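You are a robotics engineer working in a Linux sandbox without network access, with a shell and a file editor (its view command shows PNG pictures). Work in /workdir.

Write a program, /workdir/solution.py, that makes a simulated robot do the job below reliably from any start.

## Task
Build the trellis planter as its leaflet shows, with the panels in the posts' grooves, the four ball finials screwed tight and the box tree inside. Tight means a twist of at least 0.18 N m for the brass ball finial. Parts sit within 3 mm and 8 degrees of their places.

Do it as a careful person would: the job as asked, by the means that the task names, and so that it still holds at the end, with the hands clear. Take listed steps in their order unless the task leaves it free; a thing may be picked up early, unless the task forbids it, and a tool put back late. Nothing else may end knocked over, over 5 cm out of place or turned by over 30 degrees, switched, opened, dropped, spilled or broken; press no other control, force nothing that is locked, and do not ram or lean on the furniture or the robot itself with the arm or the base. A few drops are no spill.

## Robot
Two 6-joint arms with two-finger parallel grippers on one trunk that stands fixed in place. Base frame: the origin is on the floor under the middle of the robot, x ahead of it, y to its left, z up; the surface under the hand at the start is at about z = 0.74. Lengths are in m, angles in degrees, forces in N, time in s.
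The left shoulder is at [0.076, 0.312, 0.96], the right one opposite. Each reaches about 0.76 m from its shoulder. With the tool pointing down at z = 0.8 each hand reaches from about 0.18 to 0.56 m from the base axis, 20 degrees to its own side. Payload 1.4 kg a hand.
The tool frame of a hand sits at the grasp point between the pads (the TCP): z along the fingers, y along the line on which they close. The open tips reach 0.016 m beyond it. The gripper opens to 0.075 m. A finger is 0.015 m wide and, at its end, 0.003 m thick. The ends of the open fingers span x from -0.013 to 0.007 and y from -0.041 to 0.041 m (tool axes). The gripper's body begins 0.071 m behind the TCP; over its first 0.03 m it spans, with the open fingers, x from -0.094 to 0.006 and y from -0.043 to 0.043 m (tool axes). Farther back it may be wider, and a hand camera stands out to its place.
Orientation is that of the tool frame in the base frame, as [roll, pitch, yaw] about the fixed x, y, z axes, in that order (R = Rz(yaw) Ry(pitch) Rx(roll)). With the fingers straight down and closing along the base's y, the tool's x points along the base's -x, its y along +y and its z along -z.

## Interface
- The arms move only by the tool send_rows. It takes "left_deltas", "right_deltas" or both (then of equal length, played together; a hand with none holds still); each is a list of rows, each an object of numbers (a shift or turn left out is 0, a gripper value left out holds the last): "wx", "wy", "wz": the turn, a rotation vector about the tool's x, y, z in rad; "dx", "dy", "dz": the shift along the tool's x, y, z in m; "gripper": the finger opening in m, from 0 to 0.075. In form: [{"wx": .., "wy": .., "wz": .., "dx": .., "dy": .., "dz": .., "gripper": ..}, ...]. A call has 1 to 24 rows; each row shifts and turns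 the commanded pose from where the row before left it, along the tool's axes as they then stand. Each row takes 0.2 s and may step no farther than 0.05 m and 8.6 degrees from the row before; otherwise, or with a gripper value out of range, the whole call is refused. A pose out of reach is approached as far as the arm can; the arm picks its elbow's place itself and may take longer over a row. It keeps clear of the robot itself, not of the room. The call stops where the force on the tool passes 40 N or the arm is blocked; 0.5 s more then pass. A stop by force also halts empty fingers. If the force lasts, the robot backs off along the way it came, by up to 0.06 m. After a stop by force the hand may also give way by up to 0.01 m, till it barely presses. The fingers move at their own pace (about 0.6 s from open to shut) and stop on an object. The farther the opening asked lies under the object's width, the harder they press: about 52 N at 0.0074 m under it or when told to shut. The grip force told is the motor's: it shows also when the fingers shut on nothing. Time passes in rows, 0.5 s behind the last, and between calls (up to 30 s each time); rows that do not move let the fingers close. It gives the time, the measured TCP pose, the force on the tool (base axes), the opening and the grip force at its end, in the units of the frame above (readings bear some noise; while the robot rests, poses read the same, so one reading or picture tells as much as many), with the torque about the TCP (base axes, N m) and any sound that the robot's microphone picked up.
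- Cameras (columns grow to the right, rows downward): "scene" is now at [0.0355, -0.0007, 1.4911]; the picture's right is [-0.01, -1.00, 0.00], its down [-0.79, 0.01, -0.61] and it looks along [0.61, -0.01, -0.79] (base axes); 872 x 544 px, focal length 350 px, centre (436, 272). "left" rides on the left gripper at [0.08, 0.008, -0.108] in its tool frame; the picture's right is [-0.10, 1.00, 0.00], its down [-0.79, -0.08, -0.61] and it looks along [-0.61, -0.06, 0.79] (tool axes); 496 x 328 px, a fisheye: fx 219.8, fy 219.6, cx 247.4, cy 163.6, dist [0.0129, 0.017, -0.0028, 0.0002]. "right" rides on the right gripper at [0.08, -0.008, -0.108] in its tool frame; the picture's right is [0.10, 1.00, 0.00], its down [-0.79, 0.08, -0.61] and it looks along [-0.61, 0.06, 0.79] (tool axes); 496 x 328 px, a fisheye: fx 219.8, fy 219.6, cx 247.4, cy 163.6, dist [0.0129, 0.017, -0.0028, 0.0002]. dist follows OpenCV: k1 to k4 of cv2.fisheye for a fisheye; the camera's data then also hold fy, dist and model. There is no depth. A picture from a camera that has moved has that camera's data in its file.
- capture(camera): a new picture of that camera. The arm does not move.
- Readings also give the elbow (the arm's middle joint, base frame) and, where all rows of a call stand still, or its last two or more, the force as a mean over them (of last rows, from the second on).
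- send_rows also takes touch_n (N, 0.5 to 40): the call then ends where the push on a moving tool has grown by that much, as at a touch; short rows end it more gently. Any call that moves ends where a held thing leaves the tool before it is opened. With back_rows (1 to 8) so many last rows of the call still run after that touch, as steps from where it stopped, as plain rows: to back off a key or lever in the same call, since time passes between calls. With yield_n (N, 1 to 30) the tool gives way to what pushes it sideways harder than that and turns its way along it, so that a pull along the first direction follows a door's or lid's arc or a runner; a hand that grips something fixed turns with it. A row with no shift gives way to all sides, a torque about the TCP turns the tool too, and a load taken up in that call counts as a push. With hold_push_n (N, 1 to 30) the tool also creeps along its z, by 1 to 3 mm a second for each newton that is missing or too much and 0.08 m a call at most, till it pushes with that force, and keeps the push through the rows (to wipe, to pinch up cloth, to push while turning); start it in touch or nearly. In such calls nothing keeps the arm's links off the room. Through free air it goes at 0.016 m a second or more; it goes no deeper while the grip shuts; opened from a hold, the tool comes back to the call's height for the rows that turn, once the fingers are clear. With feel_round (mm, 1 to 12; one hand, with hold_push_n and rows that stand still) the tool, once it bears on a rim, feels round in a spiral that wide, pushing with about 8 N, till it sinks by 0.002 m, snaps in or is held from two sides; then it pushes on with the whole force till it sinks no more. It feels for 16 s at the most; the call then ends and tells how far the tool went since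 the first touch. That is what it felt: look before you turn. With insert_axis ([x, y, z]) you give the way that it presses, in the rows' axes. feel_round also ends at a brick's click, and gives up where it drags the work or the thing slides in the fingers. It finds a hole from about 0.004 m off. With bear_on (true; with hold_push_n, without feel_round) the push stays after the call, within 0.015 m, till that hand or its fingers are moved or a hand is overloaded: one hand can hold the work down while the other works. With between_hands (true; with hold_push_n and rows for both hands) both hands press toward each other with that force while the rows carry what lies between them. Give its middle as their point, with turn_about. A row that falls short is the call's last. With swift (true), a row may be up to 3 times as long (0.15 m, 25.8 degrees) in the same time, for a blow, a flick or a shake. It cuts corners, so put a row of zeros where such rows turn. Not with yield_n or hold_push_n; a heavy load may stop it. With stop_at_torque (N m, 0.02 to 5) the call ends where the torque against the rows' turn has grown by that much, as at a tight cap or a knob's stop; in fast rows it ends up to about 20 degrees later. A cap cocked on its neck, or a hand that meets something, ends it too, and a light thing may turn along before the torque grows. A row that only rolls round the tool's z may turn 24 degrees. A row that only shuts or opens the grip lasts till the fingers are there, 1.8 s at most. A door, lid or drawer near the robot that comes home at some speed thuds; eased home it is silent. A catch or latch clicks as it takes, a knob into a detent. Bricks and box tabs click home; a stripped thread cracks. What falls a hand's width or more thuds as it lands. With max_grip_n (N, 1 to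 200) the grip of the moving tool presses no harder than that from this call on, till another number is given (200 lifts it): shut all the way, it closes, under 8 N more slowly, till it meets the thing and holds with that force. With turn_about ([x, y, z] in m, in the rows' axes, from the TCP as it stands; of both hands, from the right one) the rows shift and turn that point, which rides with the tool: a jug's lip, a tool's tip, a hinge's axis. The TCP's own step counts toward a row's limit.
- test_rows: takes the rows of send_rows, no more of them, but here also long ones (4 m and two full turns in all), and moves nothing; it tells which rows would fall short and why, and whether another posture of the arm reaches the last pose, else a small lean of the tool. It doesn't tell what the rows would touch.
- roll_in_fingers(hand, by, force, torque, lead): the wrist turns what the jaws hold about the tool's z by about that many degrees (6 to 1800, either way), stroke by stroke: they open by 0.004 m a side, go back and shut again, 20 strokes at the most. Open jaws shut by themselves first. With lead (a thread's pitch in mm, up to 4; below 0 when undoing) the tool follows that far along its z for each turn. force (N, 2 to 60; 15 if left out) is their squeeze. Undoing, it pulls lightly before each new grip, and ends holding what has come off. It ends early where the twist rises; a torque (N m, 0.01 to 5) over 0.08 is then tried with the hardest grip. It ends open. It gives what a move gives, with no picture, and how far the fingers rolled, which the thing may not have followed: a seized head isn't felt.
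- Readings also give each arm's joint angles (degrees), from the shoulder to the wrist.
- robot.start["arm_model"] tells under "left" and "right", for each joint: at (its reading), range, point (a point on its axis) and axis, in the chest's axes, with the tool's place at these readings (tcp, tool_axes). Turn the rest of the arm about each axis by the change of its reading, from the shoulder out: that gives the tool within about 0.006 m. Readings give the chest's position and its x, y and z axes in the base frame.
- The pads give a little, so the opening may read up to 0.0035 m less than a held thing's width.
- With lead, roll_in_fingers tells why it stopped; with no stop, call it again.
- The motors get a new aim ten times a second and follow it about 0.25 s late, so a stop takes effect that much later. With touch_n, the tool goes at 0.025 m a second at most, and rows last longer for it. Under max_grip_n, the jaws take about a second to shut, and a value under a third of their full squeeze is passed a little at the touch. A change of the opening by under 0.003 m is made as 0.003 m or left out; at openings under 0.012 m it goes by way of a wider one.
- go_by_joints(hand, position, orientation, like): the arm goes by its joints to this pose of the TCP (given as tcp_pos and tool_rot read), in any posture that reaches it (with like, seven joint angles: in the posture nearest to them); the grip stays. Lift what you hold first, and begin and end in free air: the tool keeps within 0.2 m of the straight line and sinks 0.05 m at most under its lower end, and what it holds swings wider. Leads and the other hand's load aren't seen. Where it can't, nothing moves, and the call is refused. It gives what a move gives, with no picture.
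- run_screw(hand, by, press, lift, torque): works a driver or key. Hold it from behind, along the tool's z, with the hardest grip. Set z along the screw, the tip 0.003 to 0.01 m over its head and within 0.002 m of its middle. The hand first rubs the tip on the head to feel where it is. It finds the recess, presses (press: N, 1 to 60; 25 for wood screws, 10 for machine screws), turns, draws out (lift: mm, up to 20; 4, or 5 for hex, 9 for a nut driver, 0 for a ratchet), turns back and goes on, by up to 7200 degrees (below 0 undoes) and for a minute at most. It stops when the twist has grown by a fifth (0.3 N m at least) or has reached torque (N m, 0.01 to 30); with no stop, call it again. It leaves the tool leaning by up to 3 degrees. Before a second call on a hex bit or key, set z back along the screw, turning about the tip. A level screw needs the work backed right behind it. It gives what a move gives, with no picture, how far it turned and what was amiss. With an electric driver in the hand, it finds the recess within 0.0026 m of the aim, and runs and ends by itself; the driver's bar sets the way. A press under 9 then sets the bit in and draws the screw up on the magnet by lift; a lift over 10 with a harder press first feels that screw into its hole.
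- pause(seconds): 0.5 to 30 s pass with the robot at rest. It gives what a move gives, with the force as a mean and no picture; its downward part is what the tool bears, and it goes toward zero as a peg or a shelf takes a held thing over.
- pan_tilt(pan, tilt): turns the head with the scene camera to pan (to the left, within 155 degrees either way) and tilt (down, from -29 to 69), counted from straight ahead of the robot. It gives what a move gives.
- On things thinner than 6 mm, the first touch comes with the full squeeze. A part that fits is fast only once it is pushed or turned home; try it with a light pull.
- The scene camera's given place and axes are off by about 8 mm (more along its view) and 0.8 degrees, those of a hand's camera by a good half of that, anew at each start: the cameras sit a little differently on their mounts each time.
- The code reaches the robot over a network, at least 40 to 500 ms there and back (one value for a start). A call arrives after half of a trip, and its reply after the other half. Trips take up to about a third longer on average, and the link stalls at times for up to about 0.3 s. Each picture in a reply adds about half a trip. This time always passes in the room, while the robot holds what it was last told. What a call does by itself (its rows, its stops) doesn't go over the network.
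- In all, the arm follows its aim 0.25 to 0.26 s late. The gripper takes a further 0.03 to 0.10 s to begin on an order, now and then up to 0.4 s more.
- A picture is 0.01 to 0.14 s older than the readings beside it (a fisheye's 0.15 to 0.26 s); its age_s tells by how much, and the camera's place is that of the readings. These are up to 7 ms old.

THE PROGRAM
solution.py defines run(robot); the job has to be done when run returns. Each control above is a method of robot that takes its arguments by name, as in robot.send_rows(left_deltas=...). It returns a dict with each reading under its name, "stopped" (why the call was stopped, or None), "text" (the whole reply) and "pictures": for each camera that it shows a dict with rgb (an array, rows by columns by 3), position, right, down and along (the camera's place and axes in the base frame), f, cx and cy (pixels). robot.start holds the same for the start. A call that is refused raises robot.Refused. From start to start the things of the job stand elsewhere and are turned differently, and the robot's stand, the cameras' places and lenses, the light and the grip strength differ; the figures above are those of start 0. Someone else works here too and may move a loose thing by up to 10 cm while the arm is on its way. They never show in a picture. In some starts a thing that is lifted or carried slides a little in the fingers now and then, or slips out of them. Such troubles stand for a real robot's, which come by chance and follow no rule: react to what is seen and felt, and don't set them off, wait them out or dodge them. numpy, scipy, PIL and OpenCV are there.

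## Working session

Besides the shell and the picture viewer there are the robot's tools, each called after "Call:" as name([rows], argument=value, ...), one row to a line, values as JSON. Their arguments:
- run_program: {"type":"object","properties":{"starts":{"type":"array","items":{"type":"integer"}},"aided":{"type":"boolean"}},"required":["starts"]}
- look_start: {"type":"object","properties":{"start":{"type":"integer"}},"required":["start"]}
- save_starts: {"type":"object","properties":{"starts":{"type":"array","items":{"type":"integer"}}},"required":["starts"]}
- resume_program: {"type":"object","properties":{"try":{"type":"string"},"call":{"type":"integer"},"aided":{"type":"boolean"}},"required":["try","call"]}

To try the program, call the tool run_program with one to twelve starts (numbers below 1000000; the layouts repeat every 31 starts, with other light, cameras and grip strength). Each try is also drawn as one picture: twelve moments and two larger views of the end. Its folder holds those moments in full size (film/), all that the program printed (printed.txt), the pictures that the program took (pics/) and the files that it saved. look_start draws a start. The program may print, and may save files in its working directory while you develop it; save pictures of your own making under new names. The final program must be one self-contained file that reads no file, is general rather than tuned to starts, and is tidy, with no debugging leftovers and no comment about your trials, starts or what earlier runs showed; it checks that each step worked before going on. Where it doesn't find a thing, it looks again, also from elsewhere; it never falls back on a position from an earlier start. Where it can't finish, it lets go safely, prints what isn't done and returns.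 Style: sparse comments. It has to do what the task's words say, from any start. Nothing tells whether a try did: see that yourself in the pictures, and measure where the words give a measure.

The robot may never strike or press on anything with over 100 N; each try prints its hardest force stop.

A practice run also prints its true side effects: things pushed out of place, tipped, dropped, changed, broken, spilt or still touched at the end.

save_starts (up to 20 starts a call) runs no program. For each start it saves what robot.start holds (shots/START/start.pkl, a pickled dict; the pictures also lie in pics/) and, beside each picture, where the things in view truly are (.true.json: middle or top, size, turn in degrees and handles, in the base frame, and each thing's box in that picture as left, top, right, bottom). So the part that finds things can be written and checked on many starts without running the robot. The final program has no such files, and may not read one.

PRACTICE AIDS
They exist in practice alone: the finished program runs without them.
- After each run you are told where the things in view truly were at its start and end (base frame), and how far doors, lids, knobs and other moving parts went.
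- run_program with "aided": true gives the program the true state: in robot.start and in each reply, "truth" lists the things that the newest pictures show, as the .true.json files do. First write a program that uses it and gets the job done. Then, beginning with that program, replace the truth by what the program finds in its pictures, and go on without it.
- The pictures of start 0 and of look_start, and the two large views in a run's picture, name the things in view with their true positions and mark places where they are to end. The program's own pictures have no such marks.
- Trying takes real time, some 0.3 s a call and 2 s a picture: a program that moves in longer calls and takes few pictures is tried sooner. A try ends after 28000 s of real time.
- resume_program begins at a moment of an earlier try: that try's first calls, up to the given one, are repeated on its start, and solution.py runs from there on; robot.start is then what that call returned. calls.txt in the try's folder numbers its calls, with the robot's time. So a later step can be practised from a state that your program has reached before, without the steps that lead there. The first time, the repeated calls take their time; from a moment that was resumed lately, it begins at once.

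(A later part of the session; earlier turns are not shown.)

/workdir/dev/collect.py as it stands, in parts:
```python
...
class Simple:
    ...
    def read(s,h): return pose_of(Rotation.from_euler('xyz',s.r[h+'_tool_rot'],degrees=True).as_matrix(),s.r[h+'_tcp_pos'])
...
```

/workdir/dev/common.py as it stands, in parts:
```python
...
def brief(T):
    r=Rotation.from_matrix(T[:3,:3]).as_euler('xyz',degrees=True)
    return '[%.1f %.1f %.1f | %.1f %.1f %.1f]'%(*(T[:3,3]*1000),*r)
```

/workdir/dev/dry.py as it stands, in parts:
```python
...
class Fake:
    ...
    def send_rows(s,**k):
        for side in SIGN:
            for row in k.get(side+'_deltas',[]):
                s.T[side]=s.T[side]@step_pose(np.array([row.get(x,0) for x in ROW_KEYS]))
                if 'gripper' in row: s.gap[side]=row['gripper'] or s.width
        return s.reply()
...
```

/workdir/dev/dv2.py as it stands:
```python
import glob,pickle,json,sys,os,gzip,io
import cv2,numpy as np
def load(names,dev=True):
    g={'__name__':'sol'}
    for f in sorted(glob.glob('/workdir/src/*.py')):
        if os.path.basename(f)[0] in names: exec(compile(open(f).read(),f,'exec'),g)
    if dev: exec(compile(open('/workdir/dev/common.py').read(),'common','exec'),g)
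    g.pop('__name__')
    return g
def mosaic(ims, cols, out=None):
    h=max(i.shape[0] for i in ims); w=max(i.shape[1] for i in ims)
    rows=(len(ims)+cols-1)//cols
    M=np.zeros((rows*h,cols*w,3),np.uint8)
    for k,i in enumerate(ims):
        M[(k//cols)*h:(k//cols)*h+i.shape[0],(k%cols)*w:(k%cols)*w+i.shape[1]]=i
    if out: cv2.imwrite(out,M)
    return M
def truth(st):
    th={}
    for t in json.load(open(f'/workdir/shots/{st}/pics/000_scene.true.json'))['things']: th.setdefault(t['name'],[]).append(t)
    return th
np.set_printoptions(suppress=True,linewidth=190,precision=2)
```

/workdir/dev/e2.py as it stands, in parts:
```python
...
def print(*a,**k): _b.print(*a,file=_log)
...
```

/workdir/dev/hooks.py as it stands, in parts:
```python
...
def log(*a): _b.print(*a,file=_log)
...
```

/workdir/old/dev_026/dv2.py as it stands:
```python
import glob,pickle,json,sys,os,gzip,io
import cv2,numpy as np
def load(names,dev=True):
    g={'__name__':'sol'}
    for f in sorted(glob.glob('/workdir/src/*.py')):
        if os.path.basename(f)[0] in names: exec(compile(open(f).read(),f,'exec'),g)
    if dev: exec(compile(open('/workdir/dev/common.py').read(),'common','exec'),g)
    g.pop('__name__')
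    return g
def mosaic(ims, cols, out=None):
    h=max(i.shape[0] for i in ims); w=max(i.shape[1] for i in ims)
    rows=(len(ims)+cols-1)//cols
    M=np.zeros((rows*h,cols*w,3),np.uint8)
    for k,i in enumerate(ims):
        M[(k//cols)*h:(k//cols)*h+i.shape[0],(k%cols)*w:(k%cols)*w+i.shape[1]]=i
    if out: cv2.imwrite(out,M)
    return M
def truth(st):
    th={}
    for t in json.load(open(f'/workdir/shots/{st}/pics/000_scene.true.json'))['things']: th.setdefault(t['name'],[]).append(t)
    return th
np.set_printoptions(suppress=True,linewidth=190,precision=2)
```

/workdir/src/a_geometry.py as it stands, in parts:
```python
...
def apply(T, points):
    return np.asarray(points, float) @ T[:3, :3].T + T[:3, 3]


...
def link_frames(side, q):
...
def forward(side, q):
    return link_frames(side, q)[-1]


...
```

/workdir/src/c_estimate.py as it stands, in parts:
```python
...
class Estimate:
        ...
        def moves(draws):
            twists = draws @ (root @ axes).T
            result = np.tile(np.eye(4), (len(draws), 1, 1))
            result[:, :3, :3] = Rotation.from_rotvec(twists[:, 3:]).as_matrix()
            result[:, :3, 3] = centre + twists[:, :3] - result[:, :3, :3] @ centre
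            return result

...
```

```bash
cd /workdir; sed -n 205,250p runs/031_start69/log.txt | cut -c1-200; sed -n 275,300p runs/031_start69/calls.txt | cut -c1-200; cat dev/dry.py; cat dev/t17.py
```

```text
cost 15 of 15
   look 129 call 279 base+panel+post 0.92 moved [ 1.5 -2.4  1. ] [-0.4 -0.   0.1] (0.7s)
   look 130 call 279 panel 0.93 moved [0.1 0.1 0. ] [-0.1  0.   0. ] (0.1s)
   look 131 call 280 base+panel+post 0.75 moved [2.5 2.7 3.2] [ 0.6 -0.2 -0.4] (0.7s)
   look 132 call 280 panel 0.86 moved [0.8 1.  0.2] [ 0.  -0.   0.1] (0.2s)
   look 133 call 280 panel 0.85 moved [0. 0. 0.] [0. 0. 0.] (0.2s)
seen [0. 0.] [ -0.3  -0.5 120.7] tilt 0.1 
   look 134 call 282 base+panel+post 0.91 moved [-0.8 -2.   0.9] [-0.3  0.   0.1] (0.6s)
   look 135 call 282 panel 0.95 moved [-0.1 -0.1  0. ] [-0.1  0.   0. ] (0.1s)
   look 136 call 283 base+panel+post 0.74 moved [ 0.1 -0.1 -0. ] [ 0.   0.1 -0.2] (0.6s)
   look 137 call 283 panel 0.89 moved [0.3 0.4 0.3] [ 0.  -0.1  0.1] (0.0s)
   look 138 call 283 panel 0.87 moved [0. 0. 0.] [0. 0. 0.] (0.2s)
seen [0. 0.] [ 1.2  0.4 97.2] tilt 0.3 
   look 139 call 285 base+panel+post 0.91 moved [ 0.2 -0.   0.3] [-0.1  0.   0.3] (0.6s)
   look 140 call 285 panel 0.94 moved [-0.  -0.2 -0. ] [-0.1 -0.   0. ] (0.1s)
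   look 141 call 286 base+panel+post 0.73 moved [-0.2 -0.5 -0.1] [-0.   0.  -0.2] (0.3s)
   look 142 call 286 panel 0.74 moved [ 0.5  0.1 -0.3] [ 0.  -0.1  0. ] (0.1s)
   look 143 call 286 panel 0.74 moved [0. 0. 0.] [0. 0. 0.] (0.2s)
   look 144 call 286 panel 0.76 moved [0. 0. 0.] [0. 0. 0.] (0.2s)
seen [0. 0.] [-0.3 -0.1 77. ] tilt 0.4 
down [0. 0.] [-0.4  0.1  1.4] tilt 0.3 
   look 145 call 294 base+panel+post 0.90 moved [-0.9  0.1 -1. ] [-0.   0.2  0.3] (0.7s)
seated panel [-0.0 0.2 0.3 | -0.1 -0.0 -0.3] 
== fetch_panel/6 call 294 t 544 real 1109
cost 4 of 28
way left panel [480.7 402.4 750.5 | 0.0 0.3 -82.8] tool [479.7 410.2 830.5 | 180.0 19.7 97.1]
   !! 295 send_rows None ['right hand out of reach, approached as far as the arm can: row 6 (row 6: the arm would meet the other arm; short by 0.027 m and 4.0 degrees)']
TROUBLE fetch_panel/6 the arm was stopped on its way call 296
Traceback (most recent call last):
  File "solution.py", line 1252, in fly
    arm.swing(goal, opening=opening)
    ~~~~~~~~~^^^^^^^^^^^^^^^^^^^^^^^
  File "solution.py", line 949, in swing
    return self.follow([start + share * (end - start) for share in eased(rows)], **options)
           ~~~~~~~~~~~^^^^^^^^^^^^^^^^^^^^^^^^^^^^^^^^^^^^^^^^^^^^^^^^^^^^^^^^^^^^^^^^^^^^^
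  File "solution.py", line 2172, in _follow2
    try: return _follow(self,path,**k)
                ~~~~~~~^^^^^^^^^^^^^^^
  File "solution.py", line 911, in follow
    raise Trouble('the arm was stopped on its way')
<run_path>.Trouble: the arm was stopped on its way
gaps [0.0209, 0.0751] q [array([ 53.,  17., 103.,  51.,  85., -35.]), array([ 67., -12., 115.,  62., 122.,  45.])] truth []
== regroup/6 call 296 t 548 real 1111
   !! 298 send_rows None ['left hand out of reach, approached as far as the arm can: row 2 (row 2: the arm would meet the other arm; short by 0.006 m and 0.0 degrees)']
   !! 301 send_rows None ['left hand out of reach, approached as far as the arm can: row 1 (row 1: the arm would meet the other arm; short by 0.007 m and 1.0 degrees)']
TROUBLE regroup/6 the arm was stopped on its way call 302
275 508.5 s send_rows
276 511.8 s send_rows
277 516.2 s send_rows
278 518.5 s send_rows
279 518.6 s capture
280 519.6 s capture
281 523.7 s send_rows
282 523.8 s capture
283 524.7 s capture
284 528.8 s send_rows
285 528.8 s capture
286 529.8 s capture
287 532.9 s send_rows
288 535.3 s send_rows
289 537.7 s send_rows
290 539.9 s send_rows
291 540.7 s send_rows
292 541.6 s send_rows
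293 544.0 s send_rows
294 544.1 s capture
295 547.0 s send_rows
296 547.8 s go_by_joints
297 548.8 s send_rows
298 549.8 s send_rows
299 550.6 s go_by_joints
300 551.3 s send_rows
"""Kinematic dry run of the plans on all layouts."""
from dv2 import *
import time,traceback,contextlib
G=load('abcdefgh');globals().update(G)
class Ref(Exception): pass
class Fake:
    Refused=Ref
    def __init__(s,st):
        s.start=pickle.load(open(f'/workdir/shots/{st}/start.pkl','rb'));s.T={k:read_pose(s.start,k) for k in SIGN};s.gap={k:.075 for k in SIGN};s.n=0
    def reply(s):
        r=dict(stopped=None,text='');s.n+=1
        for k in SIGN:
            r[k+'_tcp_pos']=s.T[k][:3,3];r[k+'_tool_rot']=Rotation.from_matrix(s.T[k][:3,:3]).as_euler('xyz',degrees=True);r[k+'_finger_gap']=s.gap[k]
        return r
    def go_by_joints(s,hand,position,orientation):
        s.T[hand]=pose_of(Rotation.from_euler('xyz',orientation,degrees=True).as_matrix(),position);return s.reply()
    def roll_in_fingers(s,**k):
        r=s.reply();s.k=getattr(s,'k',0)+1;r['fingers rolled']=(3,1000,1000)[s.k%3];r['text']='rose to the torque';return r
    def send_rows(s,**k):
        for side in SIGN:
            for row in k.get(side+'_deltas',[]):
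                s.T[side]=s.T[side]@step_pose(np.array([row.get(x,0) for x in ROW_KEYS]))
                if 'gripper' in row: s.gap[side]=row['gripper'] or s.width
        return s.reply()
def setup(st):
    R=Fake(st);job=Builder(R);th=truth(st)
    P=lambda t,z=TABLE,dy=0:standing(*t['centre'][:2],z,t['yaw']+dy)
    job.base.local=P(th['slate base'][0]);p=th['trellis panel'];job.rack.local=P(dict(centre=np.mean([t['centre'] for t in p],0),yaw=p[0]['yaw']),dy=90)@shift(y=-.13)
    job.rest.local=P(th['square top rim'][0]);job.rim.local=raised(job.rest.local,.017);job.tree.local=P(th['potted box tree'][0])
    for f,t in zip(job.finials,th['brass ball finial']): f.local=P(t)
    for k in MASSES: MASSES[k]=1e-9
    for t in job.things: t.sure=True
    job.table_edge=.19
    job.picture=lambda arm:None;job.track=lambda *a:None;job.estimate.find=lambda *a:0;job.survey=job.clear_way;job.in_view=lambda *a:False
    job.leave=lambda arm,seat,lift=.045,*a:(job.let_go(arm,job.base,seat),arm.rise(lift))
    rf=job.reach_for
    def reach(arm,thing,*a,**k): R.width=WIDTHS.get(thing.kind,.008);job.target=thing;rf(arm,thing,*a,**k)
    job.reach_for=reach;job.target=None
    return R,job
def dry(st,verbose=False):
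    R,job=setup(st);worst={};costs=[];name=''
    fo=Arm.follow
    def follow(self,path,**k):
        for q in list(path)[::2]:
            T=forward(self.side,q);m=self.margin(T)
            r=job.room(self,T,self.gap,[job.target,job.rest]+([job.base] if 'base' in name else []))*1000
            if self.held:
                pts=apply(T@inv(self.pose),self.held.skin)
                if k.get('free',True) and np.linalg.norm(path[-1]-path[0])>25:
                    r=min([r]+[1000*t.shape.distance(apply(inv(t.pose),pts)) for t in job.things if t is not self.held and t.kind not in('rack','rest')])
            w=worst.setdefault(name,[99,99,999]);w[0]=min(w[0],m);w[1]=min(w[1],r);w[2]=min(w[2],q[2])
        return fo(self,path,**k)
    Arm.follow=follow
    ch=job.cheapest
    def cheap(o): o=list(o);costs.append((name,min([x[0] for x in o],default=-1)));return ch(o)
    job.cheapest=cheap;out='';job.clear_way()
    for i in range(60):
        step=job.next_step()
        if not step: break
        name=getattr(step,'func',step).__name__.replace('fetch_','')+str(len(job.group(job.base))+len(job.tight)-1)
        try: step()
        except Trouble as e:
            out+=' FAIL %s: %s'%(name,e)
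            if verbose: traceback.print_exc()
            break
    else: out+=' ENDLESS'
    Arm.follow=fo
    print(st,'calls',R.n,'base',np.round(job.base.at[:2],3),'pulls',sum('base' in c[0] for c in costs),'|',' '.join('%.0f'%c[1] for c in costs if 'base' not in c[0]),'|',' '.join('%s m%.0f r%.0f q%.0f'%(k,*w) for k,w in worst.items() if w[0]<2 or w[1]<4 or w[2]<33),out,flush=True)
if __name__=='__main__':
    sts=[int(x) for x in sys.argv[1:]] or range(31)
    for st in sts: dry(st,len(sts)==1)
from dv2 import *
globals().update(load('abcdefgh'))
job,n=loads(open('/workdir/runs/029_start56/state_0389.bin','rb').read())
arm=job.arms['right']
crown=apply(job.tree.pose,CROWN_HEIGHT*UP)
print('tree',job.tree.at,'crown in tool',apply(inv(arm.pose),crown)*1000)
for i,f in enumerate(link_frames('right',arm.joints)): print(i,f[:3,3]*1000,'crown in link',apply(inv(f),crown)*1000)
print('room',job.room(arm,arm.pose,.045,[job.rim,job.rest]))
for t in job.things:
    if t.parent is None: print(t.kind,brief(t.pose))
```

```bash
cd /workdir/dev; cat dv2.py common.py | head -120; cat > t20.py <<'E'
from dv2 import *
import glob,re
globals().update(load('abcdefgh'))
np.set_printoptions(suppress=True,linewidth=200,precision=3)
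for d in sorted(glob.glob('/workdir/runs/03[01]_*')):
    try: M=pickle.load(open(d+'/moves.pkl','rb'))
    except Exception as e: print(d,e);continue
    L=open(d+'/log.txt').read().split('\n')
    for l in L:
        m=re.match(r'   !! (\d+) send_rows.*(robot.s body|other arm)',l)
        if m:
            n=int(m[1]);mv=[x for x in M if x['n']>=n][0]
            oth=[x for x in M if x['n']<n and x['side']!=mv['side']][-1]
            print(d[-11:],n,m[2],mv['side'],'from',mv['start'].round(),'goal',mv['path'][-1].round(),'end',mv['end'].round(),brief(forward(mv['side'],mv['end'])),'other',oth['end'].round(), 'leant' in l)
E
python t20.py
```

```text
import glob,pickle,json,sys,os,gzip,io
import cv2,numpy as np
def load(names,dev=True):
    g={'__name__':'sol'}
    for f in sorted(glob.glob('/workdir/src/*.py')):
        if os.path.basename(f)[0] in names: exec(compile(open(f).read(),f,'exec'),g)
    if dev: exec(compile(open('/workdir/dev/common.py').read(),'common','exec'),g)
    g.pop('__name__')
    return g
def mosaic(ims, cols, out=None):
    h=max(i.shape[0] for i in ims); w=max(i.shape[1] for i in ims)
    rows=(len(ims)+cols-1)//cols
    M=np.zeros((rows*h,cols*w,3),np.uint8)
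    for k,i in enumerate(ims):
        M[(k//cols)*h:(k//cols)*h+i.shape[0],(k%cols)*w:(k%cols)*w+i.shape[1]]=i
    if out: cv2.imwrite(out,M)
    return M
def truth(st):
    th={}
    for t in json.load(open(f'/workdir/shots/{st}/pics/000_scene.true.json'))['things']: th.setdefault(t['name'],[]).append(t)
    return th
np.set_printoptions(suppress=True,linewidth=190,precision=2)

# ================= dev only
import pickle, gzip, io, base64, time as _time
def _shapes():
    return {id(s):k for k,s in SHAPES.items()}
class _P(pickle.Pickler):
    def persistent_id(self,o):
        if isinstance(o,type) and globals().get(o.__name__) is o and o.__name__[0]!='_' and o.__name__ not in('Rotation','ConvexHull'): return ('c',o.__name__)
        if type(o).__name__=='_Rec': return ('r','')
        if type(o).__name__=='Shape' and id(o) in _shapes(): return ('s',_shapes()[id(o)])
class _U(pickle.Unpickler):
    robot=None
    def persistent_load(self,p):
        return globals()[p[1]] if p[0]=='c' else SHAPES[p[1]] if p[0]=='s' else self.robot
def dumps(o):
    b=io.BytesIO();_P(b,4).dump(o);return gzip.compress(b.getvalue(),1)
def loads(b,robot=None):
    u=_U(io.BytesIO(gzip.decompress(b)));u.robot=robot;return u.load()
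def overlay(view,bodies,screens,s=2):
    im=cv2.resize((255*(np.clip(view.rgb,0,255)/255)**.75).astype(np.uint8)[...,::-1],None,fx=s,fy=s,interpolation=cv2.INTER_CUBIC)
    for b in bodies:
        e=Edges(view,b,screens).measure(1.4)
        if not len(e.uv): continue
        for p,k in zip(e.uv,(np.abs(e.misses())<1)&(e.strength>.3)):
            cv2.circle(im,tuple(np.int32((p+.5)*s*16-8).tolist()),10 if s<3 else 16,(255,255,0) if k else (255,0,255),-1,cv2.LINE_AA,4)
    return im
def brief(T):
    r=Rotation.from_matrix(T[:3,:3]).as_euler('xyz',degrees=True)
    return '[%.1f %.1f %.1f | %.1f %.1f %.1f]'%(*(T[:3,3]*1000),*r)
031_start69 295 other arm right from [ 96. -17. 119.  59. 131.  61.] goal [-38.   4. 100.  76.  90. -13.] end [ 67. -12. 115.  62. 122.  45.] [213.4 -98.4 989.6 | -167.1 33.1 -158.6] other [ 53.  17. 103.  51.  84. -35.] False
031_start69 298 other arm left from [ 53.  17. 103.  51.  85. -35.] goal [ 53.  16.  97.  59.  85. -35.] end [ 53.  16. 101.  53.  85. -35.] [273.1 35.0 907.3 | 179.4 10.2 91.9] other [ 67. -12. 115.  62. 122.  45.] False
031_start69 301 other arm left from [ 53.  16. 101.  53.  85. -35.] goal [ 53.  16. 100.  56.  85. -35.] end [ 53.  16. 101.  53.  85. -35.] [272.9 35.1 907.3 | 179.4 10.1 91.9] other [ 67. -12. 115.  62. 122.  45.] False
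031_start69 304 other arm left from [ 53.  16. 101.  53.  85. -35.] goal [ 53.  15.  95.  61.  85. -35.] end [ 53.  16. 101.  53.  85. -35.] [273.0 34.9 907.5 | 179.4 10.2 91.9] other [ 67. -12. 115.  62. 122.  45.] False
031_start69 306 other arm left from [ 53.  16. 101.  53.  85. -35.] goal [ 53.  16. 100.  56.  85. -35.] end [ 53.  16. 101.  53.  85. -35.] [273.0 34.9 907.5 | 179.4 10.2 91.9] other [ 67. -12. 115.  62. 122.  45.] False
031_start69 308 other arm left from [ 53.  16. 101.  53.  85. -35.] goal [ 53.  15.  95.  61.  85. -35.] end [ 53.  16. 101.  53.  85. -35.] [273.0 34.8 907.6 | 179.3 10.2 91.9] other [ 67. -12. 115.  62. 122.  45.] False
031_start69 310 other arm left from [ 53.  16. 101.  53.  85. -35.] goal [ 53.  16. 100.  56.  85. -35.] end [ 53.  16. 101.  53.  85. -35.] [273.0 34.8 907.6 | 179.3 10.2 91.9] other [ 67. -12. 115.  62. 122.  45.] False
031_start69 312 other arm left from [ 53.  16. 101.  53.  85. -35.] goal [ 53.  15.  95.  61.  85. -35.] end [ 53.  16. 101.  53.  85. -35.] [273.0 34.8 907.6 | 179.3 10.2 91.9] other [ 67. -12. 115.  62. 122.  45.] False
031_start69 314 other arm left from [ 53.  16. 101.  53.  85. -35.] goal [ 53.  16. 100.  56.  85. -35.] end [ 53.  16. 101.  53.  85. -35.] [273.0 34.8 907.6 | 179.3 10.2 91.9] other [ 67. -12. 115.  62. 122.  45.] False
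031_start69 316 other arm left from [ 53.  16. 101.  53.  85. -35.] goal [ 53.  15.  95.  61.  85. -35.] end [ 53.  16. 101.  53.  85. -35.] [272.9 34.7 907.7 | 179.3 10.3 91.8] other [ 67. -12. 115.  62. 122.  45.] False
031_start69 318 other arm left from [ 53.  16. 101.  53.  85. -35.] goal [ 53.  16. 100.  56.  85. -35.] end [ 53.  16. 101.  53.  85. -35.] [272.9 34.7 907.7 | 179.3 10.3 91.8] other [ 67. -12. 115.  62. 122.  45.] False
031_start69 320 other arm left from [ 53.  16. 101.  53.  85. -35.] goal [ 53.  15.  95.  61.  85. -35.] end [ 53.  16. 101.  53.  85. -35.] [272.9 34.7 907.7 | 179.3 10.3 91.8] other [ 67. -12. 115.  62. 122.  45.] False
031_start69 322 other arm left from [ 53.  16. 101.  53.  85. -35.] goal [ 53.  16. 100.  56.  85. -35.] end [ 53.  16. 101.  53.  85. -35.] [272.9 34.7 907.7 | 179.3 10.3 91.8] other [ 67. -12. 115.  62. 122.  45.] False
031_start69 324 other arm left from [ 53.  16. 101.  53.  85. -35.] goal [ 53.  15.  95.  61.  85. -35.] end [ 53.  16. 101.  53.  85. -35.] [272.8 34.6 907.8 | 179.3 10.3 91.8] other [ 67. -12. 115.  62. 122.  45.] False
031_start69 326 other arm left from [ 53.  16. 101.  53.  85. -35.] goal [ 53.  16. 100.  56.  85. -35.] end [ 53.  16. 101.  53.  85. -35.] [272.8 34.6 907.8 | 179.3 10.3 91.8] other [ 67. -12. 115.  62. 122.  45.] False
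031_start69 328 other arm left from [ 53.  16. 102.  53.  85. -35.] goal [ 53.  15.  95.  61.  85. -35.] end [ 53.  16. 102.  53.  85. -35.] [272.8 34.7 907.9 | 179.3 10.3 91.8] other [ 67. -12. 115.  62. 122.  45.] False
031_start69 330 other arm left from [ 53.  16. 102.  53.  85. -35.] goal [ 53.  16. 100.  56.  85. -35.] end [ 53.  16. 102.  53.  85. -35.] [272.8 34.7 907.9 | 179.3 10.3 91.8] other [ 67. -12. 115.  62. 122.  45.] False
031_start69 332 other arm left from [ 53.  16. 102.  53.  85. -35.] goal [ 53.  15.  95.  61.  85. -35.] end [ 53.  16. 102.  53.  85. -35.] [272.6 34.7 907.8 | 179.3 10.3 91.8] other [ 67. -12. 115.  62. 122.  45.] False
031_start69 334 other arm left from [ 53.  16. 102.  53.  85. -35.] goal [ 53.  16. 100.  56.  85. -35.] end [ 53.  16. 102.  53.  85. -35.] [272.6 34.7 907.9 | 179.3 10.3 91.8] other [ 67. -12. 115.  62. 122.  45.] False
031_start69 336 other arm left from [ 53.  16. 102.  53.  85. -35.] goal [ 53.  15.  95.  61.  85. -35.] end [ 53.  16. 102.  53.  85. -35.] [272.6 34.7 907.9 | 179.3 10.3 91.8] other [ 67. -12. 115.  62. 122.  45.] False
031_start69 338 other arm left from [ 53.  16. 102.  53.  85. -35.] goal [ 53.  16. 100.  56.  85. -35.] end [ 53.  16. 102.  53.  85. -35.] [272.6 34.7 907.9 | 179.3 10.3 91.8] other [ 67. -12. 115.  62. 122.  45.] False
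031_start69 340 other arm left from [ 53.  16. 102.  53.  85. -35.] goal [ 53.  15.  95.  61.  85. -35.] end [ 53.  16. 102.  53.  85. -35.] [272.6 34.7 907.9 | 179.3 10.3 91.8] other [ 67. -12. 115.  62. 122.  45.] False
031_start69 342 other arm left from [ 53.  16. 102.  53.  85. -35.] goal [ 53.  16. 100.  56.  85. -35.] end [ 53.  16. 102.  53.  85. -35.] [272.6 34.7 908.0 | 179.3 10.3 91.8] other [ 67. -12. 115.  62. 122.  45.] False
031_start69 344 other arm left from [ 53.  16. 102.  53.  85. -35.] goal [ 53.  15.  95.  61.  85. -35.] end [ 53.  16. 102.  53.  85. -35.] [272.6 34.7 908.0 | 179.3 10.3 91.8] other [ 67. -12. 115.  62. 122.  45.] False
031_start69 346 other arm left from [ 53.  16. 102.  53.  85. -35.] goal [ 53.  16. 100.  56.  85. -35.] end [ 53.  16. 102.  53.  85. -35.] [272.6 34.7 908.0 | 179.3 10.3 91.8] other [ 67. -12. 115.  62. 122.  45.] False
031_start69 348 other arm left from [ 53.  16. 102.  53.  85. -35.] goal [ 53.  15.  95.  61.  85. -35.] end [ 53.  16. 102.  53.  85. -35.] [272.6 34.7 908.0 | 179.3 10.3 91.8] other [ 67. -12. 115.  62. 122.  45.] False
031_start69 350 other arm left from [ 53.  16. 102.  53.  85. -35.] goal [ 53.  16. 100.  56.  85. -35.] end [ 53.  16. 102.  53.  85. -35.] [272.6 34.7 908.0 | 179.3 10.3 91.8] other [ 67. -12. 115.  62. 122.  45.] False
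031_start69 352 other arm left from [ 53.  16. 102.  53.  85. -35.] goal [ 53.  15.  95.  61.  85. -35.] end [ 53.  16. 102.  53.  85. -35.] [272.6 34.7 908.1 | 179.3 10.3 91.8] other [ 67. -12. 115.  62. 122.  45.] False
031_start69 354 other arm left from [ 53.  16. 102.  53.  85. -35.] goal [ 53.  16. 100.  56.  85. -35.] end [ 53.  16. 102.  53.  85. -35.] [272.6 34.7 908.1 | 179.3 10.3 91.8] other [ 67. -12. 115.  62. 122.  45.] False
031_start69 356 other arm left from [ 53.  16. 102.  53.  85. -35.] goal [ 53.  15.  95.  61.  85. -35.] end [ 53.  16. 102.  53.  85. -35.] [272.6 34.7 908.1 | 179.3 10.3 91.8] other [ 67. -12. 115.  62. 122.  45.] False
031_start69 358 other arm left from [ 53.  16. 102.  53.  85. -35.] goal [ 53.  16. 100.  56.  85. -35.] end [ 53.  16. 102.  53.  85. -35.] [272.6 34.7 908.2 | 179.2 10.3 91.8] other [ 67. -12. 115.  62. 122.  45.] False
031_start69 360 other arm left from [ 53.  16. 102.  53.  85. -35.] goal [ 53.  15.  95.  61.  85. -35.] end [ 53.  16. 102.  53.  85. -35.] [272.6 34.7 908.2 | 179.2 10.3 91.8] other [ 67. -12. 115.  62. 122.  45.] False
031_start69 362 other arm left from [ 53.  16. 102.  53.  85. -35.] goal [ 53.  16. 100.  56.  85. -35.] end [ 53.  16. 102.  53.  85. -35.] [272.6 34.7 908.2 | 179.2 10.3 91.8] other [ 67. -12. 115.  62. 122.  45.] False
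031_start69 364 other arm left from [ 53.  16. 102.  53.  85. -35.] goal [ 53.  15.  95.  61.  85. -35.] end [ 53.  16. 102.  53.  85. -35.] [272.6 34.7 908.2 | 179.2 10.3 91.8] other [ 67. -12. 115.  62. 122.  45.] False
031_start69 366 other arm left from [ 53.  16. 102.  53.  85. -35.] goal [ 53.  16. 100.  56.  85. -35.] end [ 53.  16. 102.  53.  85. -35.] [272.6 34.7 908.2 | 179.2 10.3 91.8] other [ 67. -12. 115.  62. 122.  45.] False
031_start69 368 other arm left from [ 53.  16. 102.  53.  85. -35.] goal [ 53.  15.  95.  61.  85. -35.] end [ 53.  16. 102.  53.  85. -35.] [272.5 34.8 908.2 | 179.3 10.3 91.8] other [ 67. -12. 115.  62. 122.  45.] False
031_start69 370 other arm left from [ 53.  16. 102.  53.  85. -35.] goal [ 53.  16. 100.  56.  85. -35.] end [ 53.  16. 102.  53.  85. -35.] [272.5 34.8 908.2 | 179.3 10.3 91.8] other [ 67. -12. 115.  62. 122.  45.] False
031_start69 372 other arm left from [ 53.  16. 102.  53.  85. -35.] goal [ 53.  15.  95.  61.  85. -35.] end [ 53.  16. 102.  53.  85. -35.] [272.5 34.8 908.5 | 179.2 10.3 91.8] other [ 67. -12. 115.  62. 122.  45.] False
031_start69 374 other arm left from [ 53.  16. 102.  53.  85. -35.] goal [ 53.  16. 100.  56.  85. -35.] end [ 53.  16. 102.  53.  85. -35.] [272.5 34.8 908.5 | 179.2 10.3 91.8] other [ 67. -12. 115.  62. 122.  45.] False
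031_start69 376 other arm left from [ 53.  16. 102.  53.  85. -35.] goal [ 53.  15.  95.  61.  85. -35.] end [ 53.  16. 102.  53.  85. -35.] [272.5 34.8 908.5 | 179.2 10.3 91.8] other [ 67. -12. 115.  62. 122.  45.] False
031_start69 378 other arm left from [ 53.  16. 102.  53.  85. -35.] goal [ 53.  16. 100.  56.  85. -35.] end [ 53.  16. 102.  53.  85. -35.] [272.5 34.8 908.6 | 179.2 10.3 91.8] other [ 67. -12. 115.  62. 122.  45.] False
031_start69 380 other arm left from [ 53.  16. 102.  53.  85. -35.] goal [ 53.  15.  95.  61.  85. -35.] end [ 53.  16. 102.  53.  85. -35.] [272.5 34.8 908.6 | 179.2 10.3 91.8] other [ 67. -12. 115.  62. 122.  45.] False
031_start69 382 other arm left from [ 53.  16. 102.  53.  85. -35.] goal [ 53.  16. 100.  56.  85. -35.] end [ 53.  16. 102.  53.  85. -35.] [272.5 34.8 908.6 | 179.2 10.3 91.8] other [ 67. -12. 115.  62. 122.  45.] False
031_start69 384 other arm left from [ 53.  16. 102.  53.  85. -35.] goal [ 53.  15.  95.  61.  85. -35.] end [ 53.  16. 102.  53.  85. -35.] [272.5 34.8 908.6 | 179.2 10.3 91.8] other [ 67. -12. 115.  62. 122.  45.] False
031_start69 386 other arm left from [ 53.  16. 102.  53.  85. -35.] goal [ 53.  16. 100.  56.  85. -35.] end [ 53.  16. 102.  53.  85. -35.] [272.5 34.8 908.6 | 179.2 10.3 91.8] other [ 67. -12. 115.  62. 122.  45.] False
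031_start69 388 other arm left from [ 53.  16. 102.  53.  85. -35.] goal [ 53.  15.  95.  61.  85. -35.] end [ 53.  16. 102.  53.  85. -35.] [272.5 34.8 908.6 | 179.2 10.3 91.8] other [ 67. -12. 115.  62. 122.  45.] False
031_start69 390 other arm left from [ 53.  16. 102.  53.  85. -35.] goal [ 53.  16. 100.  56.  85. -35.] end [ 53.  16. 102.  53.  85. -35.] [272.5 34.8 908.6 | 179.2 10.3 91.8] other [ 67. -12. 115.  62. 122.  45.] False
031_start69 392 other arm left from [ 53.  16. 102.  53.  85. -35.] goal [ 53.  15.  95.  61.  85. -35.] end [ 53.  16. 102.  53.  85. -35.] [272.5 34.8 908.6 | 179.2 10.3 91.8] other [ 67. -12. 115.  62. 122.  45.] False
031_start69 394 other arm left from [ 53.  16. 102.  53.  85. -35.] goal [ 53.  16. 100.  56.  85. -35.] end [ 53.  16. 102.  53.  85. -35.] [272.5 34.8 908.6 | 179.2 10.3 91.8] other [ 67. -12. 115.  62. 122.  45.] False
031_start69 396 other arm left from [ 53.  16. 102.  53.  85. -35.] goal [ 53.  15.  95.  61.  85. -35.] end [ 53.  16. 102.  53.  85. -35.] [272.5 34.8 908.6 | 179.2 10.3 91.8] other [ 67. -12. 115.  62. 122.  45.] False
031_start69 398 other arm left from [ 53.  16. 102.  53.  85. -35.] goal [ 53.  16. 100.  56.  85. -35.] end [ 53.  16. 102.  53.  85. -35.] [272.5 34.8 908.8 | 179.2 10.4 91.8] other [ 67. -12. 115.  62. 122.  45.] False
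031_start70 355 robot's body right from [-38.   4. 100.  76.  90. -13.] goal [106. -17. 111.  75. 134.  75.] end [ 98. -15. 110.  74. 132.  72.] [106.3 -60.5 1029.2 | -178.8 43.4 -157.8] other [ -8.  33.  89.  58.  80. -95.] True
031_start71 281 robot's body right from [-38.   4. 101.  76.  90. -13.] goal [106. -17. 112.  76. 134.  76.] end [100. -16. 111.  75. 132.  71.] [101.5 -67.5 1030.7 | -177.3 42.7 -154.9] other [ -6.  32.  91.  57.  80. -92.] False
031_start71 292 robot's body right from [-38.   4. 101.  76.  90. -13.] goal [106. -17. 111.  75. 134.  75.] end [ 99. -17. 111.  74. 132.  71.] [102.8 -66.4 1030.1 | -177.8 42.9 -155.1] other [-19.  20.  79.  71.  88.  -9.] False
031_start71 301 robot's body right from [-38.   4. 100.  76.  90. -13.] goal [106. -17. 111.  75. 134.  75.] end [100. -17. 111.  74. 132.  71.] [101.7 -68.1 1028.6 | -177.5 43.0 -154.7] other [-19.  21.  70.  79.  88.  -9.] False
031_start72 311 robot's body right from [-38.   5. 100.  76.  90. -13.] goal [107. -17. 111.  75. 134.  76.] end [ 99. -16. 110.  75. 131.  71.] [101.3 -67.2 1028.5 | -176.0 42.2 -153.6] other [-15.  27.  99.  51. 100.  68.] False
031_start72 321 robot's body right from [-39.   5. 101.  75.  88. -14.] goal [106. -16. 111.  74. 134.  74.] end [100. -18. 112.  73. 133.  71.] [101.3 -64.5 1031.1 | -179.1 44.2 -155.1] other [-19.  20.  80.  70.  89.  -9.] False
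031_start73 253 robot's body right from [-38.   4. 100.  76.  90. -13.] goal [106. -16. 111.  75. 134.  75.] end [ 99. -16. 111.  74. 132.  71.] [103.7 -61.5 1029.3 | -178.5 42.9 -156.3] other [-14.  24. 103.  54.  80. -94.] True
031_start74 294 robot's body right from [-38.   4. 100.  76.  90. -13.] goal [106. -17. 112.  76. 134.  76.] end [101. -17. 111.  76. 133.  74.] [97.0 -73.1 1031.2 | -178.0 43.4 -155.3] other [  -4.   41.   76.   64.   80. -100.] False
031_start74 305 robot's body right from [-38.   4. 100.  75.  90. -13.] goal [106. -17. 112.  76. 134.  76.] end [102. -17. 112.  76. 133.  73.] [97.0 -72.8 1030.3 | -177.7 43.5 -154.7] other [-19.  20.  79.  71.  89.  -9.] True
031_start75 256 robot's body right from [-38.   5. 100.  76.  90. -13.] goal [104. -17. 111.  73. 134.  72.] end [ 97. -16. 111.  72. 132.  70.] [111.6 -59.2 1029.1 | -179.1 43.5 -157.5] other [ -3.  35.  86.  55.  81. -68.] True
031_start75 267 robot's body right from [-38.   4. 100.  76.  90. -13.] goal [104. -17. 111.  73. 134.  72.] end [ 97. -16. 111.  71. 132.  69.] [110.6 -56.5 1029.1 | -179.6 43.4 -157.5] other [-19.  20.  79.  71.  89.  -9.] True
031_start76 276 other arm right from [ 95. -17. 120.  57. 131.  60.] goal [-38.   4. 100.  76.  90. -13.] end [ 69. -12. 116.  60. 123.  46.] [210.9 -90.5 988.0 | -168.2 34.5 -158.3] other [ 53.  18. 103.  52.  84. -34.] False
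031_start77 270 robot's body right from [-38.   4. 101.  75.  90. -13.] goal [104. -15. 110.  72. 134.  72.] end [ 97. -15. 110.  71. 132.  69.] [109.4 -52.1 1030.1 | -179.1 43.6 -156.7] other [-22.  19. 110.  46.  99.  58.] True
031_start77 281 robot's body right from [-38.   4. 100.  76.  90. -13.] goal [104. -15. 110.  72. 133.  71.] end [ 97. -15. 110.  71. 132.  68.] [108.8 -52.6 1031.0 | -178.7 43.4 -155.6] other [-19.  19.  80.  70.  89.  -9.] True
031_start77 290 robot's body right from [-38.   4. 100.  76.  90. -13.] goal [104. -15. 110.  72. 133.  71.] end [ 97. -15. 110.  71. 131.  69.] [107.7 -52.5 1028.7 | -178.9 43.1 -156.0] other [-19.  21.  70.  78.  89.  -9.] True
031_start77 384 other arm right from [ 94. -35. 123.  61. 123.  41.] goal [-38.   4. 100.  76.  90. -13.] end [ 48. -21. 115.  65. 112.  23.] [238.9 -167.5 1014.0 | -168.1 27.0 -155.4] other [ 55.  24.  94.  63.  91. -42.] False
031_start78 286 other arm right from [ 96. -16. 118.  59. 131.  61.] goal [-38.   4. 100.  76.  90. -13.] end [ 63. -11. 114.  63. 121.  43.] [223.4 -106.3 989.5 | -166.7 31.2 -160.1] other [ 53.  19. 100.  52.  84. -35.] False
031_start79 265 robot's body right from [-38.   4. 100.  76.  90. -13.] goal [ 97. -16. 118.  57. 131.  60.] end [ 96. -16. 118.  57. 130.  60.] [112.2 -33.9 1002.9 | -180.0 44.6 -151.4] other [-19.  25. 102.  47.  98.  49.] False
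031_start79 276 robot's body right from [-38.   4. 100.  76.  90. -13.] goal [ 96. -15. 118.  56. 131.  59.] end [ 96. -15. 118.  56. 130.  59.] [111.5 -29.6 1002.2 | 179.9 44.6 -151.1] other [-19.  20.  80.  70.  89.  -9.] False
031_start79 306 other arm right from [ 92. -10.  98.  75. 121.  58.] goal [-38.   4. 100.  76.  90. -13.] end [ 53.  -6. 101.  76. 111.  36.] [238.7 -125.4 1020.6 | -168.3 20.1 -163.4] other [ 51.  13. 109.  50.  84. -34.] False
```

```bash
cd /workdir/dev; cat > t21.py <<'E'
from dv2 import *
import glob,re
globals().update(load('abcdefgh'))
np.set_printoptions(suppress=True,linewidth=200,precision=0)
def pts(side,q):
    F=link_frames(side,q);return 'elbow',F[2][:3,3]*1000,'fore',F[3][:3,3]*1000,'wrist',F[4][:3,3]*1000,'cam',apply(F[-1],[.08,0,-.108])*1000
for q in ([98,-15,110,74,132,72],[100,-16,111,75,132,71],[102,-17,112,76,133,73],[97,-15,110,71,131,69],[96,-16,118,57,130,60],[96,-17,119,59,131,61],[94,-35,123,61,123,41]):
    print(q,*pts('right',np.array(q,float)))
print()
for r,l in (([67,-12,115,62,122,45],[53,17,103,51,84,-35]),([48,-21,115,65,112,23],[55,24,94,63,91,-42]),([53,-6,101,76,111,36],[51,13,109,50,84,-34])):
    print(*pts('right',np.array(r,float)));print(*pts('left',np.array(l,float)));print()
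# all watcher poses
for d in sorted(glob.glob('/workdir/runs/03[01]_*')):
    M=pickle.load(open(d+'/moves.pkl','rb'));L=open(d+'/log.txt').read()
    out=[]
    for m in re.finditer(r'== slide_in/([4-7]) call (\d+).*\ncost (\S+) of (\d+)',L):
        n=int(m[2]);mv=[x for x in M if x['n']>n and not x['held']][:3]
        mv=[x for x in mv if x['side']==mv[0]['side']]
        if mv: out.append('%s:%s c%s/%s'%(m[1],mv[min(1,len(mv)-1)]['path'][-1].round(),m[3],m[4]))
    print(d[-11:],*out[:5])
E
python t21.py; sed -n 470,620p ../runs/031_start72/log.txt | cut -c1-170 | grep -v 'guess' | head -80
```

```text
[98, -15, 110, 74, 132, 72] elbow [  67. -348. 1215.] fore [  32. -101. 1253.] wrist [  30.  -87. 1181.] cam [ -16. -108. 1053.]
[100, -16, 111, 75, 132, 71] elbow [  69. -352. 1214.] fore [  26. -106. 1252.] wrist [  24.  -94. 1179.] cam [ -21. -120. 1052.]
[102, -17, 112, 76, 133, 73] elbow [  72. -356. 1212.] fore [  20. -112. 1251.] wrist [  18. -101. 1178.] cam [ -25. -127. 1050.]
[97, -15, 110, 71, 131, 69] elbow [  66. -348. 1215.] fore [  36. -101. 1253.] wrist [  33.  -83. 1182.] cam [ -14. -103. 1054.]
[96, -16, 118, 57, 130, 60] elbow [  66. -352. 1214.] fore [  39. -102. 1222.] wrist [  36.  -75. 1152.] cam [  -6.  -97. 1024.]
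[96, -17, 119, 59, 131, 61] elbow [  66. -357. 1212.] fore [  40. -106. 1220.] wrist [  37.  -82. 1150.] cam [  -4. -106. 1022.]
[94, -35, 123, 61, 123, 41] elbow [  69. -431. 1176.] fore [  52. -189. 1245.] wrist [  50. -151. 1181.] cam [  15. -186. 1053.]

elbow [  46. -332. 1218.] fore [ 145. -100. 1222.] wrist [ 152.  -82. 1150.] cam [  89. -120. 1035.]
elbow [ 118.  222. 1212.] fore [ 264.   29. 1142.] wrist [ 271.   20. 1069.] cam [269. 131. 988.]

elbow [  10. -355. 1206.] fore [ 176. -171. 1249.] wrist [ 194. -151. 1180.] cam [ 123. -196. 1072.]
elbow [ 133.  196. 1201.] fore [ 273.   -5. 1139.] wrist [ 273.   -4. 1065.] cam [ 288.  121. 1010.]

elbow [  55. -306. 1223.] fore [ 205. -107. 1261.] wrist [ 212.  -98. 1188.] cam [ 123. -138. 1093.]
elbow [ 110.  238. 1217.] fore [ 261.   52. 1138.] wrist [ 267.   44. 1065.] cam [258. 156. 986.]

030_start65 4:[ 28.  -9. 114.  46.  54. -47.] c8/20 5:[ 98. -39. 124.  66. 126.  47.] c22/14 6:[ 73.  -7. 112.  47. 127.  49.] c12/21 7:[  7. -23. 123.  59.  49. -60.] c9/11
031_start68 4:[ 29.  -7. 113.  45.  54. -46.] c8/20 5:[ 97. -39. 124.  65. 125.  45.] c22/14 6:[ 72.  -7. 112.  47. 127.  49.] c13/21 7:[  8. -23. 123.  59.  49. -59.] c8/11
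031_start69 4:[ 28.  -8. 113.  47.  53. -48.] c9/20 5:[ 96. -18. 119.  58. 131.  61.] c15/15
031_start70 4:[ 29.  -8. 113.  45.  54. -46.] c8/19 5:[  8. -23. 123.  58.  50. -58.] c10/10 6:[-38.   4. 100.  76.  90. -13.] c21/15 6:[ 96. -38. 124.  64. 125.  44.] c21/15 7:[ 72.  -6. 111.  46. 127.  48.] c14/20
031_start71 4:[ 28.  -8. 113.  45.  54. -46.] c8/19 5:[-38.   4. 100.  76.  90. -13.] c20/14 5:[-38.   4. 100.  76.  90. -13.] c20/14 5:[-38.   4. 100.  76.  90. -13.] c20/14
031_start72 4:[ 30.  -7. 112.  45.  55. -45.] c8/19 5:[-38.   4. 100.  76.  90. -13.] c19/14 5:[-38.   4. 100.  76.  90. -13.] c18/15 5:[ 69. -58. 121.  72.  98.   8.] c18/15 6:[ 73.  -6. 111.  47. 127.  48.] c11/21
031_start73 4:[ 31.  -8. 114.  44.  55. -44.] c9/16 5:[-38.   4. 100.  76.  90. -13.] c17/15 5:[ 97. -37. 124.  64. 125.  45.] c17/14 6:[ 12. -22. 122.  55.  51. -54.] c14/8 7:[ 73.  -3. 109.  46. 126.  47.] c10/20
031_start74 4:[ 28.  -8. 113.  45.  54. -46.] c8/18 5:[-38.   4. 100.  76.  90. -13.] c19/14 5:[-38.   4. 100.  76.  90. -13.] c19/14 5:[ 96. -39. 124.  65. 125.  45.] c19/14 6:[  8. -23. 123.  58.  50. -58.] c11/10
031_start75 4:[ 31.  -6. 112.  44.  55. -45.] c8/17 5:[-38.   4. 100.  76.  90. -13.] c17/14 5:[-38.   4. 100.  76.  90. -13.] c16/14 5:[ 93. -37. 124.  61. 123.  41.] c16/14 6:[ 13. -19. 121.  53.  51. -54.] c13/9
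031_start76 4:[ 30.  -8. 114.  46.  54. -46.] c9/19 5:[ 95. -17. 119.  57. 131.  60.] c16/14 6:[  9. -22. 123.  57.  50. -58.] c10/12 7:[ 75.  -5. 110.  47. 127.  49.] c9/22
031_start77 4:[ 30.  -6. 112.  44.  55. -44.] c8/18 5:[-38.   4. 100.  76.  90. -13.] c19/16 5:[-38.   4. 100.  76.  90. -13.] c19/16 5:[-38.   4. 100.  76.  90. -13.] c19/16 5:[ 94. -36. 124.  60. 123.  41.] c19/11
031_start78 4:[ 28. -10. 114.  47.  54. -47.] c9/19 5:[ 96. -17. 119.  59. 131.  62.] c16/15 6:[  4. -44. 126.  69.  54. -46.] c10/12 7:[ 74.  -5. 111.  48. 127.  50.] c9/23
031_start79 4:[ 31.  -6. 111.  46.  54. -47.] c9/20 5:[-38.   4. 100.  76.  90. -13.] c12/17 5:[-38.   4. 100.  76.  90. -13.] c12/17 5:[ 92. -10.  97.  76. 121.  58.] c12/17 6:[ 67. -17. 122.  35. 113.  25.] c10/20
   look 301 call 410 panel 0.88 moved [0. 0. 0.] [0. 0. 0.] (0.2s)
seen [ 0.  -0.5] [-1.4  0.8 96.4] tilt 0.6 
   look 302 call 412 base+panel+post 0.82 moved [ 0.6  0.2 -0.8] [ 0.   0.1 -0.2] (0.7s)
   look 303 call 412 panel 0.92 moved [-0.1  0.   0. ] [ 0.  -0.  -0.1] (0.1s)
   look 304 call 413 base+panel+post 0.83 moved [-0.8 -0.4 -0. ] [0.  0.  0.3] (0.7s)
   look 305 call 413 panel 0.94 moved [ 0.5 -0.2  0.2] [-0. -0.  0.] (0.1s)
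seen [ 0.  -0.5] [-1.4  0.8 86.4] tilt 0.3 
missed [ 0.  -0.5] [-1.4  0.8 86.4] tilt 0.3 
   look 306 call 415 base+panel+post 0.84 moved [0.1 1.2 0.2] [ 0.   0.  -0.3] (0.7s)
   look 307 call 415 panel 0.92 moved [-0.1  0.   0. ] [ 0.   0.  -0.1] (0.1s)
   look 308 call 416 base+panel+post 0.82 moved [-0.2 -0.8 -0. ] [0.  0.  0.3] (0.6s)
   look 309 call 416 panel 0.89 moved [-0.3 -0.2 -0.2] [-0.  0. -0.] (0.0s)
   look 310 call 416 panel 0.88 moved [0. 0. 0.] [0. 0. 0.] (0.2s)
seen [ 0.5 -0.5] [ -1.4   0.8 118.5] tilt 0.5 
   look 311 call 418 base+panel+post 0.83 moved [2.  0.6 0.7] [-0.1 -0.1 -0.4] (0.7s)
   look 312 call 418 panel 0.92 moved [-0.1  0.1 -0. ] [ 0.  0. -0.] (0.1s)
   look 313 call 419 base+panel+post 0.82 moved [-1. -1. -0.] [0.  0.  0.3] (0.7s)
   look 314 call 419 panel 0.88 moved [-0.1 -0.1 -0.4] [-0. -0.  0.] (0.1s)
   look 315 call 419 panel 0.87 moved [0. 0. 0.] [0. 0. 0.] (0.2s)
seen [ 0.5 -0.5] [-1.7  0.  94.6] tilt 0.6 
   look 316 call 421 base+panel+post 0.79 moved [0.9 0.2 0.3] [-0.1  0.  -0. ] (0.7s)
   look 317 call 421 panel 0.92 moved [-0.1  0.1  0. ] [ 0.  -0.  -0.1] (0.1s)
   look 318 call 422 base+panel+post 0.82 moved [-0.7 -0.6 -0. ] [0. 0. 0.] (0.7s)
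   look 319 call 422 panel 0.89 moved [-0.  -0.1 -0. ] [-0.  0. -0.] (0.1s)
   look 320 call 422 panel 0.88 moved [0. 0. 0.] [0. 0. 0.] (0.2s)
seen [ 0.5 -0.5] [ 0.7 -0.1 78.2] tilt 0.2 
down [ 0.5 -0.5] [0.1 0.  0.8] tilt 0.2 
   look 321 call 430 base+panel+post 0.74 moved [ 0.6  0.8 -1.3] [ 0.  -0.1 -0.1] (0.8s)
TROUBLE slide_in/6 the panel does not sit in its place call 430
Traceback (most recent call last):
  File "solution.py", line 2185, in logged
    try: step()
         ~~~~^^
  File "solution.py", line 1816, in slide_in
    return self.leave(arm, seat)
           ~~~~~~~~~~^^^^^^^^^^^
  File "solution.py", line 2140, in g
    r=f(self,*a,**k)
  File "solution.py", line 1800, in leave
    raise Trouble(f'the {part.kind} does not sit in its place')
<run_path>.Trouble: the panel does not sit in its place
gaps [0.021, 0.075] q [array([ 38.,  28.,  88.,  51.,  73., -52.]), array([ 73.,  -5., 111.,  47., 127.,  48.])] truth []
== regroup/6 call 430 t 862 real 1394
   look 322 call 437 base+panel+post 0.92 moved [-0.3  1.2  0. ] [-0.  -0.  -2.6] (0.6s)
   look 323 call 437 panel+rack 0.97 moved [-6.  -1.9 -0. ] [-0.   0.   0.7] (0.2s)
   look 324 call 437 rim 0.92 moved [3.8 1.6 0.1] [-0. -0. -3.] (0.2s)
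   look 325 call 437 tree 0.94 moved [-5.1 -4.2 -0. ] [ 0. -0.  0.] (0.1s)
== seek/6 call 437 t 879 real 1404
cost 12 of 3
peer 326 left [0.746 0.128 0.74 ] [624.4 147.5 908.0 | -180.0 34.8 165.7]
cost 42 of 2
peer 327 left [0.785 0.063 0.74 ] [552.7 129.6 1007.2 | -180.0 34.7 162.0]
cost 42 of 2
peer 328 left [0.786 0.062 0.74 ] [553.4 128.9 1010.4 | -179.9 35.0 162.0]
   look 329 call 449 panel 0.61 moved [ 1.  -1.6  1.9] [0.6 0.5 0.1] (0.2s)
FOUND panel None [781.3 74.5 775.7 | 12.6 -14.7 73.1] tilt 19 
== fetch_panel/6 call 449 t 913 real 1441
cost 4 of 28
way left panel [534.2 379.1 750.1 | -0.0 0.2 -95.7] tool [533.4 370.6 830.1 | 179.9 20.2 -95.7]
   look 330 call 451 panel+rack 0.95 moved [-1.9 -1.  -0.1] [-0.   0.2 -0.8] (0.3s)
   look 331 call 453 panel+rack 0.91 moved [0.9 0.8 0.3] [ 0.  -0.1  0.2] (0.3s)
   look 332 call 455 panel+rack 0.91 moved [ 0.1 -0.5 -0.1] [-0.   0.   0.2] (0.3s)
settled left [0.5 1.2 0.8] q [ -6.  51.  65.  60. 110.  77.]
   look 333 call 459 panel 0.90 moved [ 0.9 -0.2 -0.8] [-0.3  0.1  0.4] (0.2s)
gap 0.005
== slide_in/6 call 459 t 933 real 1457
cost 12 of 20
   look 334 call 466 base+panel+post 0.82 moved [-1.3 -1.6 -0.1] [-0.2  0.  -0.4] (0.6s)
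   look 335 call 466 panel 0.95 moved [ 0.2  0.5 -0.4] [ 0.2 -0.1 -0.2] (0.1s)
   look 336 call 467 base+panel+post 0.79 moved [-0.8  3.2  3.6] [ 0.5  0.  -0.5] (0.6s)
   look 337 call 467 panel 0.95 moved [ 0.3 -0.5  1.1] [-0.1  0.1  0.2] (0.2s)
seen [0. 0.] [  1.3   2.7 120.7] tilt 0.2 
   look 338 call 469 base+panel+post 0.81 moved [ 0.1 -0.7  0. ] [-0.   0.   0.5] (0.8s)
   look 339 call 469 panel 0.95 moved [-0.   0.2 -0.1] [ 0.1  0.1 -0.1] (0.1s)
   look 340 call 470 base+panel+post 0.80 moved [-0.5  0.   0.2] [-0.   0.1 -0.4] (0.7s)
   look 341 call 470 panel 0.95 moved [ 0.4 -0.3  0.3] [-0.  -0.   0.1] (0.1s)
seen [0. 0.] [-1.1  1.6 96.3] tilt 0.3 
   look 342 call 472 base+panel+post 0.82 moved [-0.5 -0.9  0.1] [-0.   0.1  0.1] (0.7s)
   look 343 call 472 panel 0.92 moved [-0.1  0.2 -0.1] [ 0.1  0.1 -0.1] (0.1s)
   look 344 call 473 base+panel+post 0.81 moved [-0.4  0.5  0.1] [-0.   0.  -0.1] (0.6s)
```

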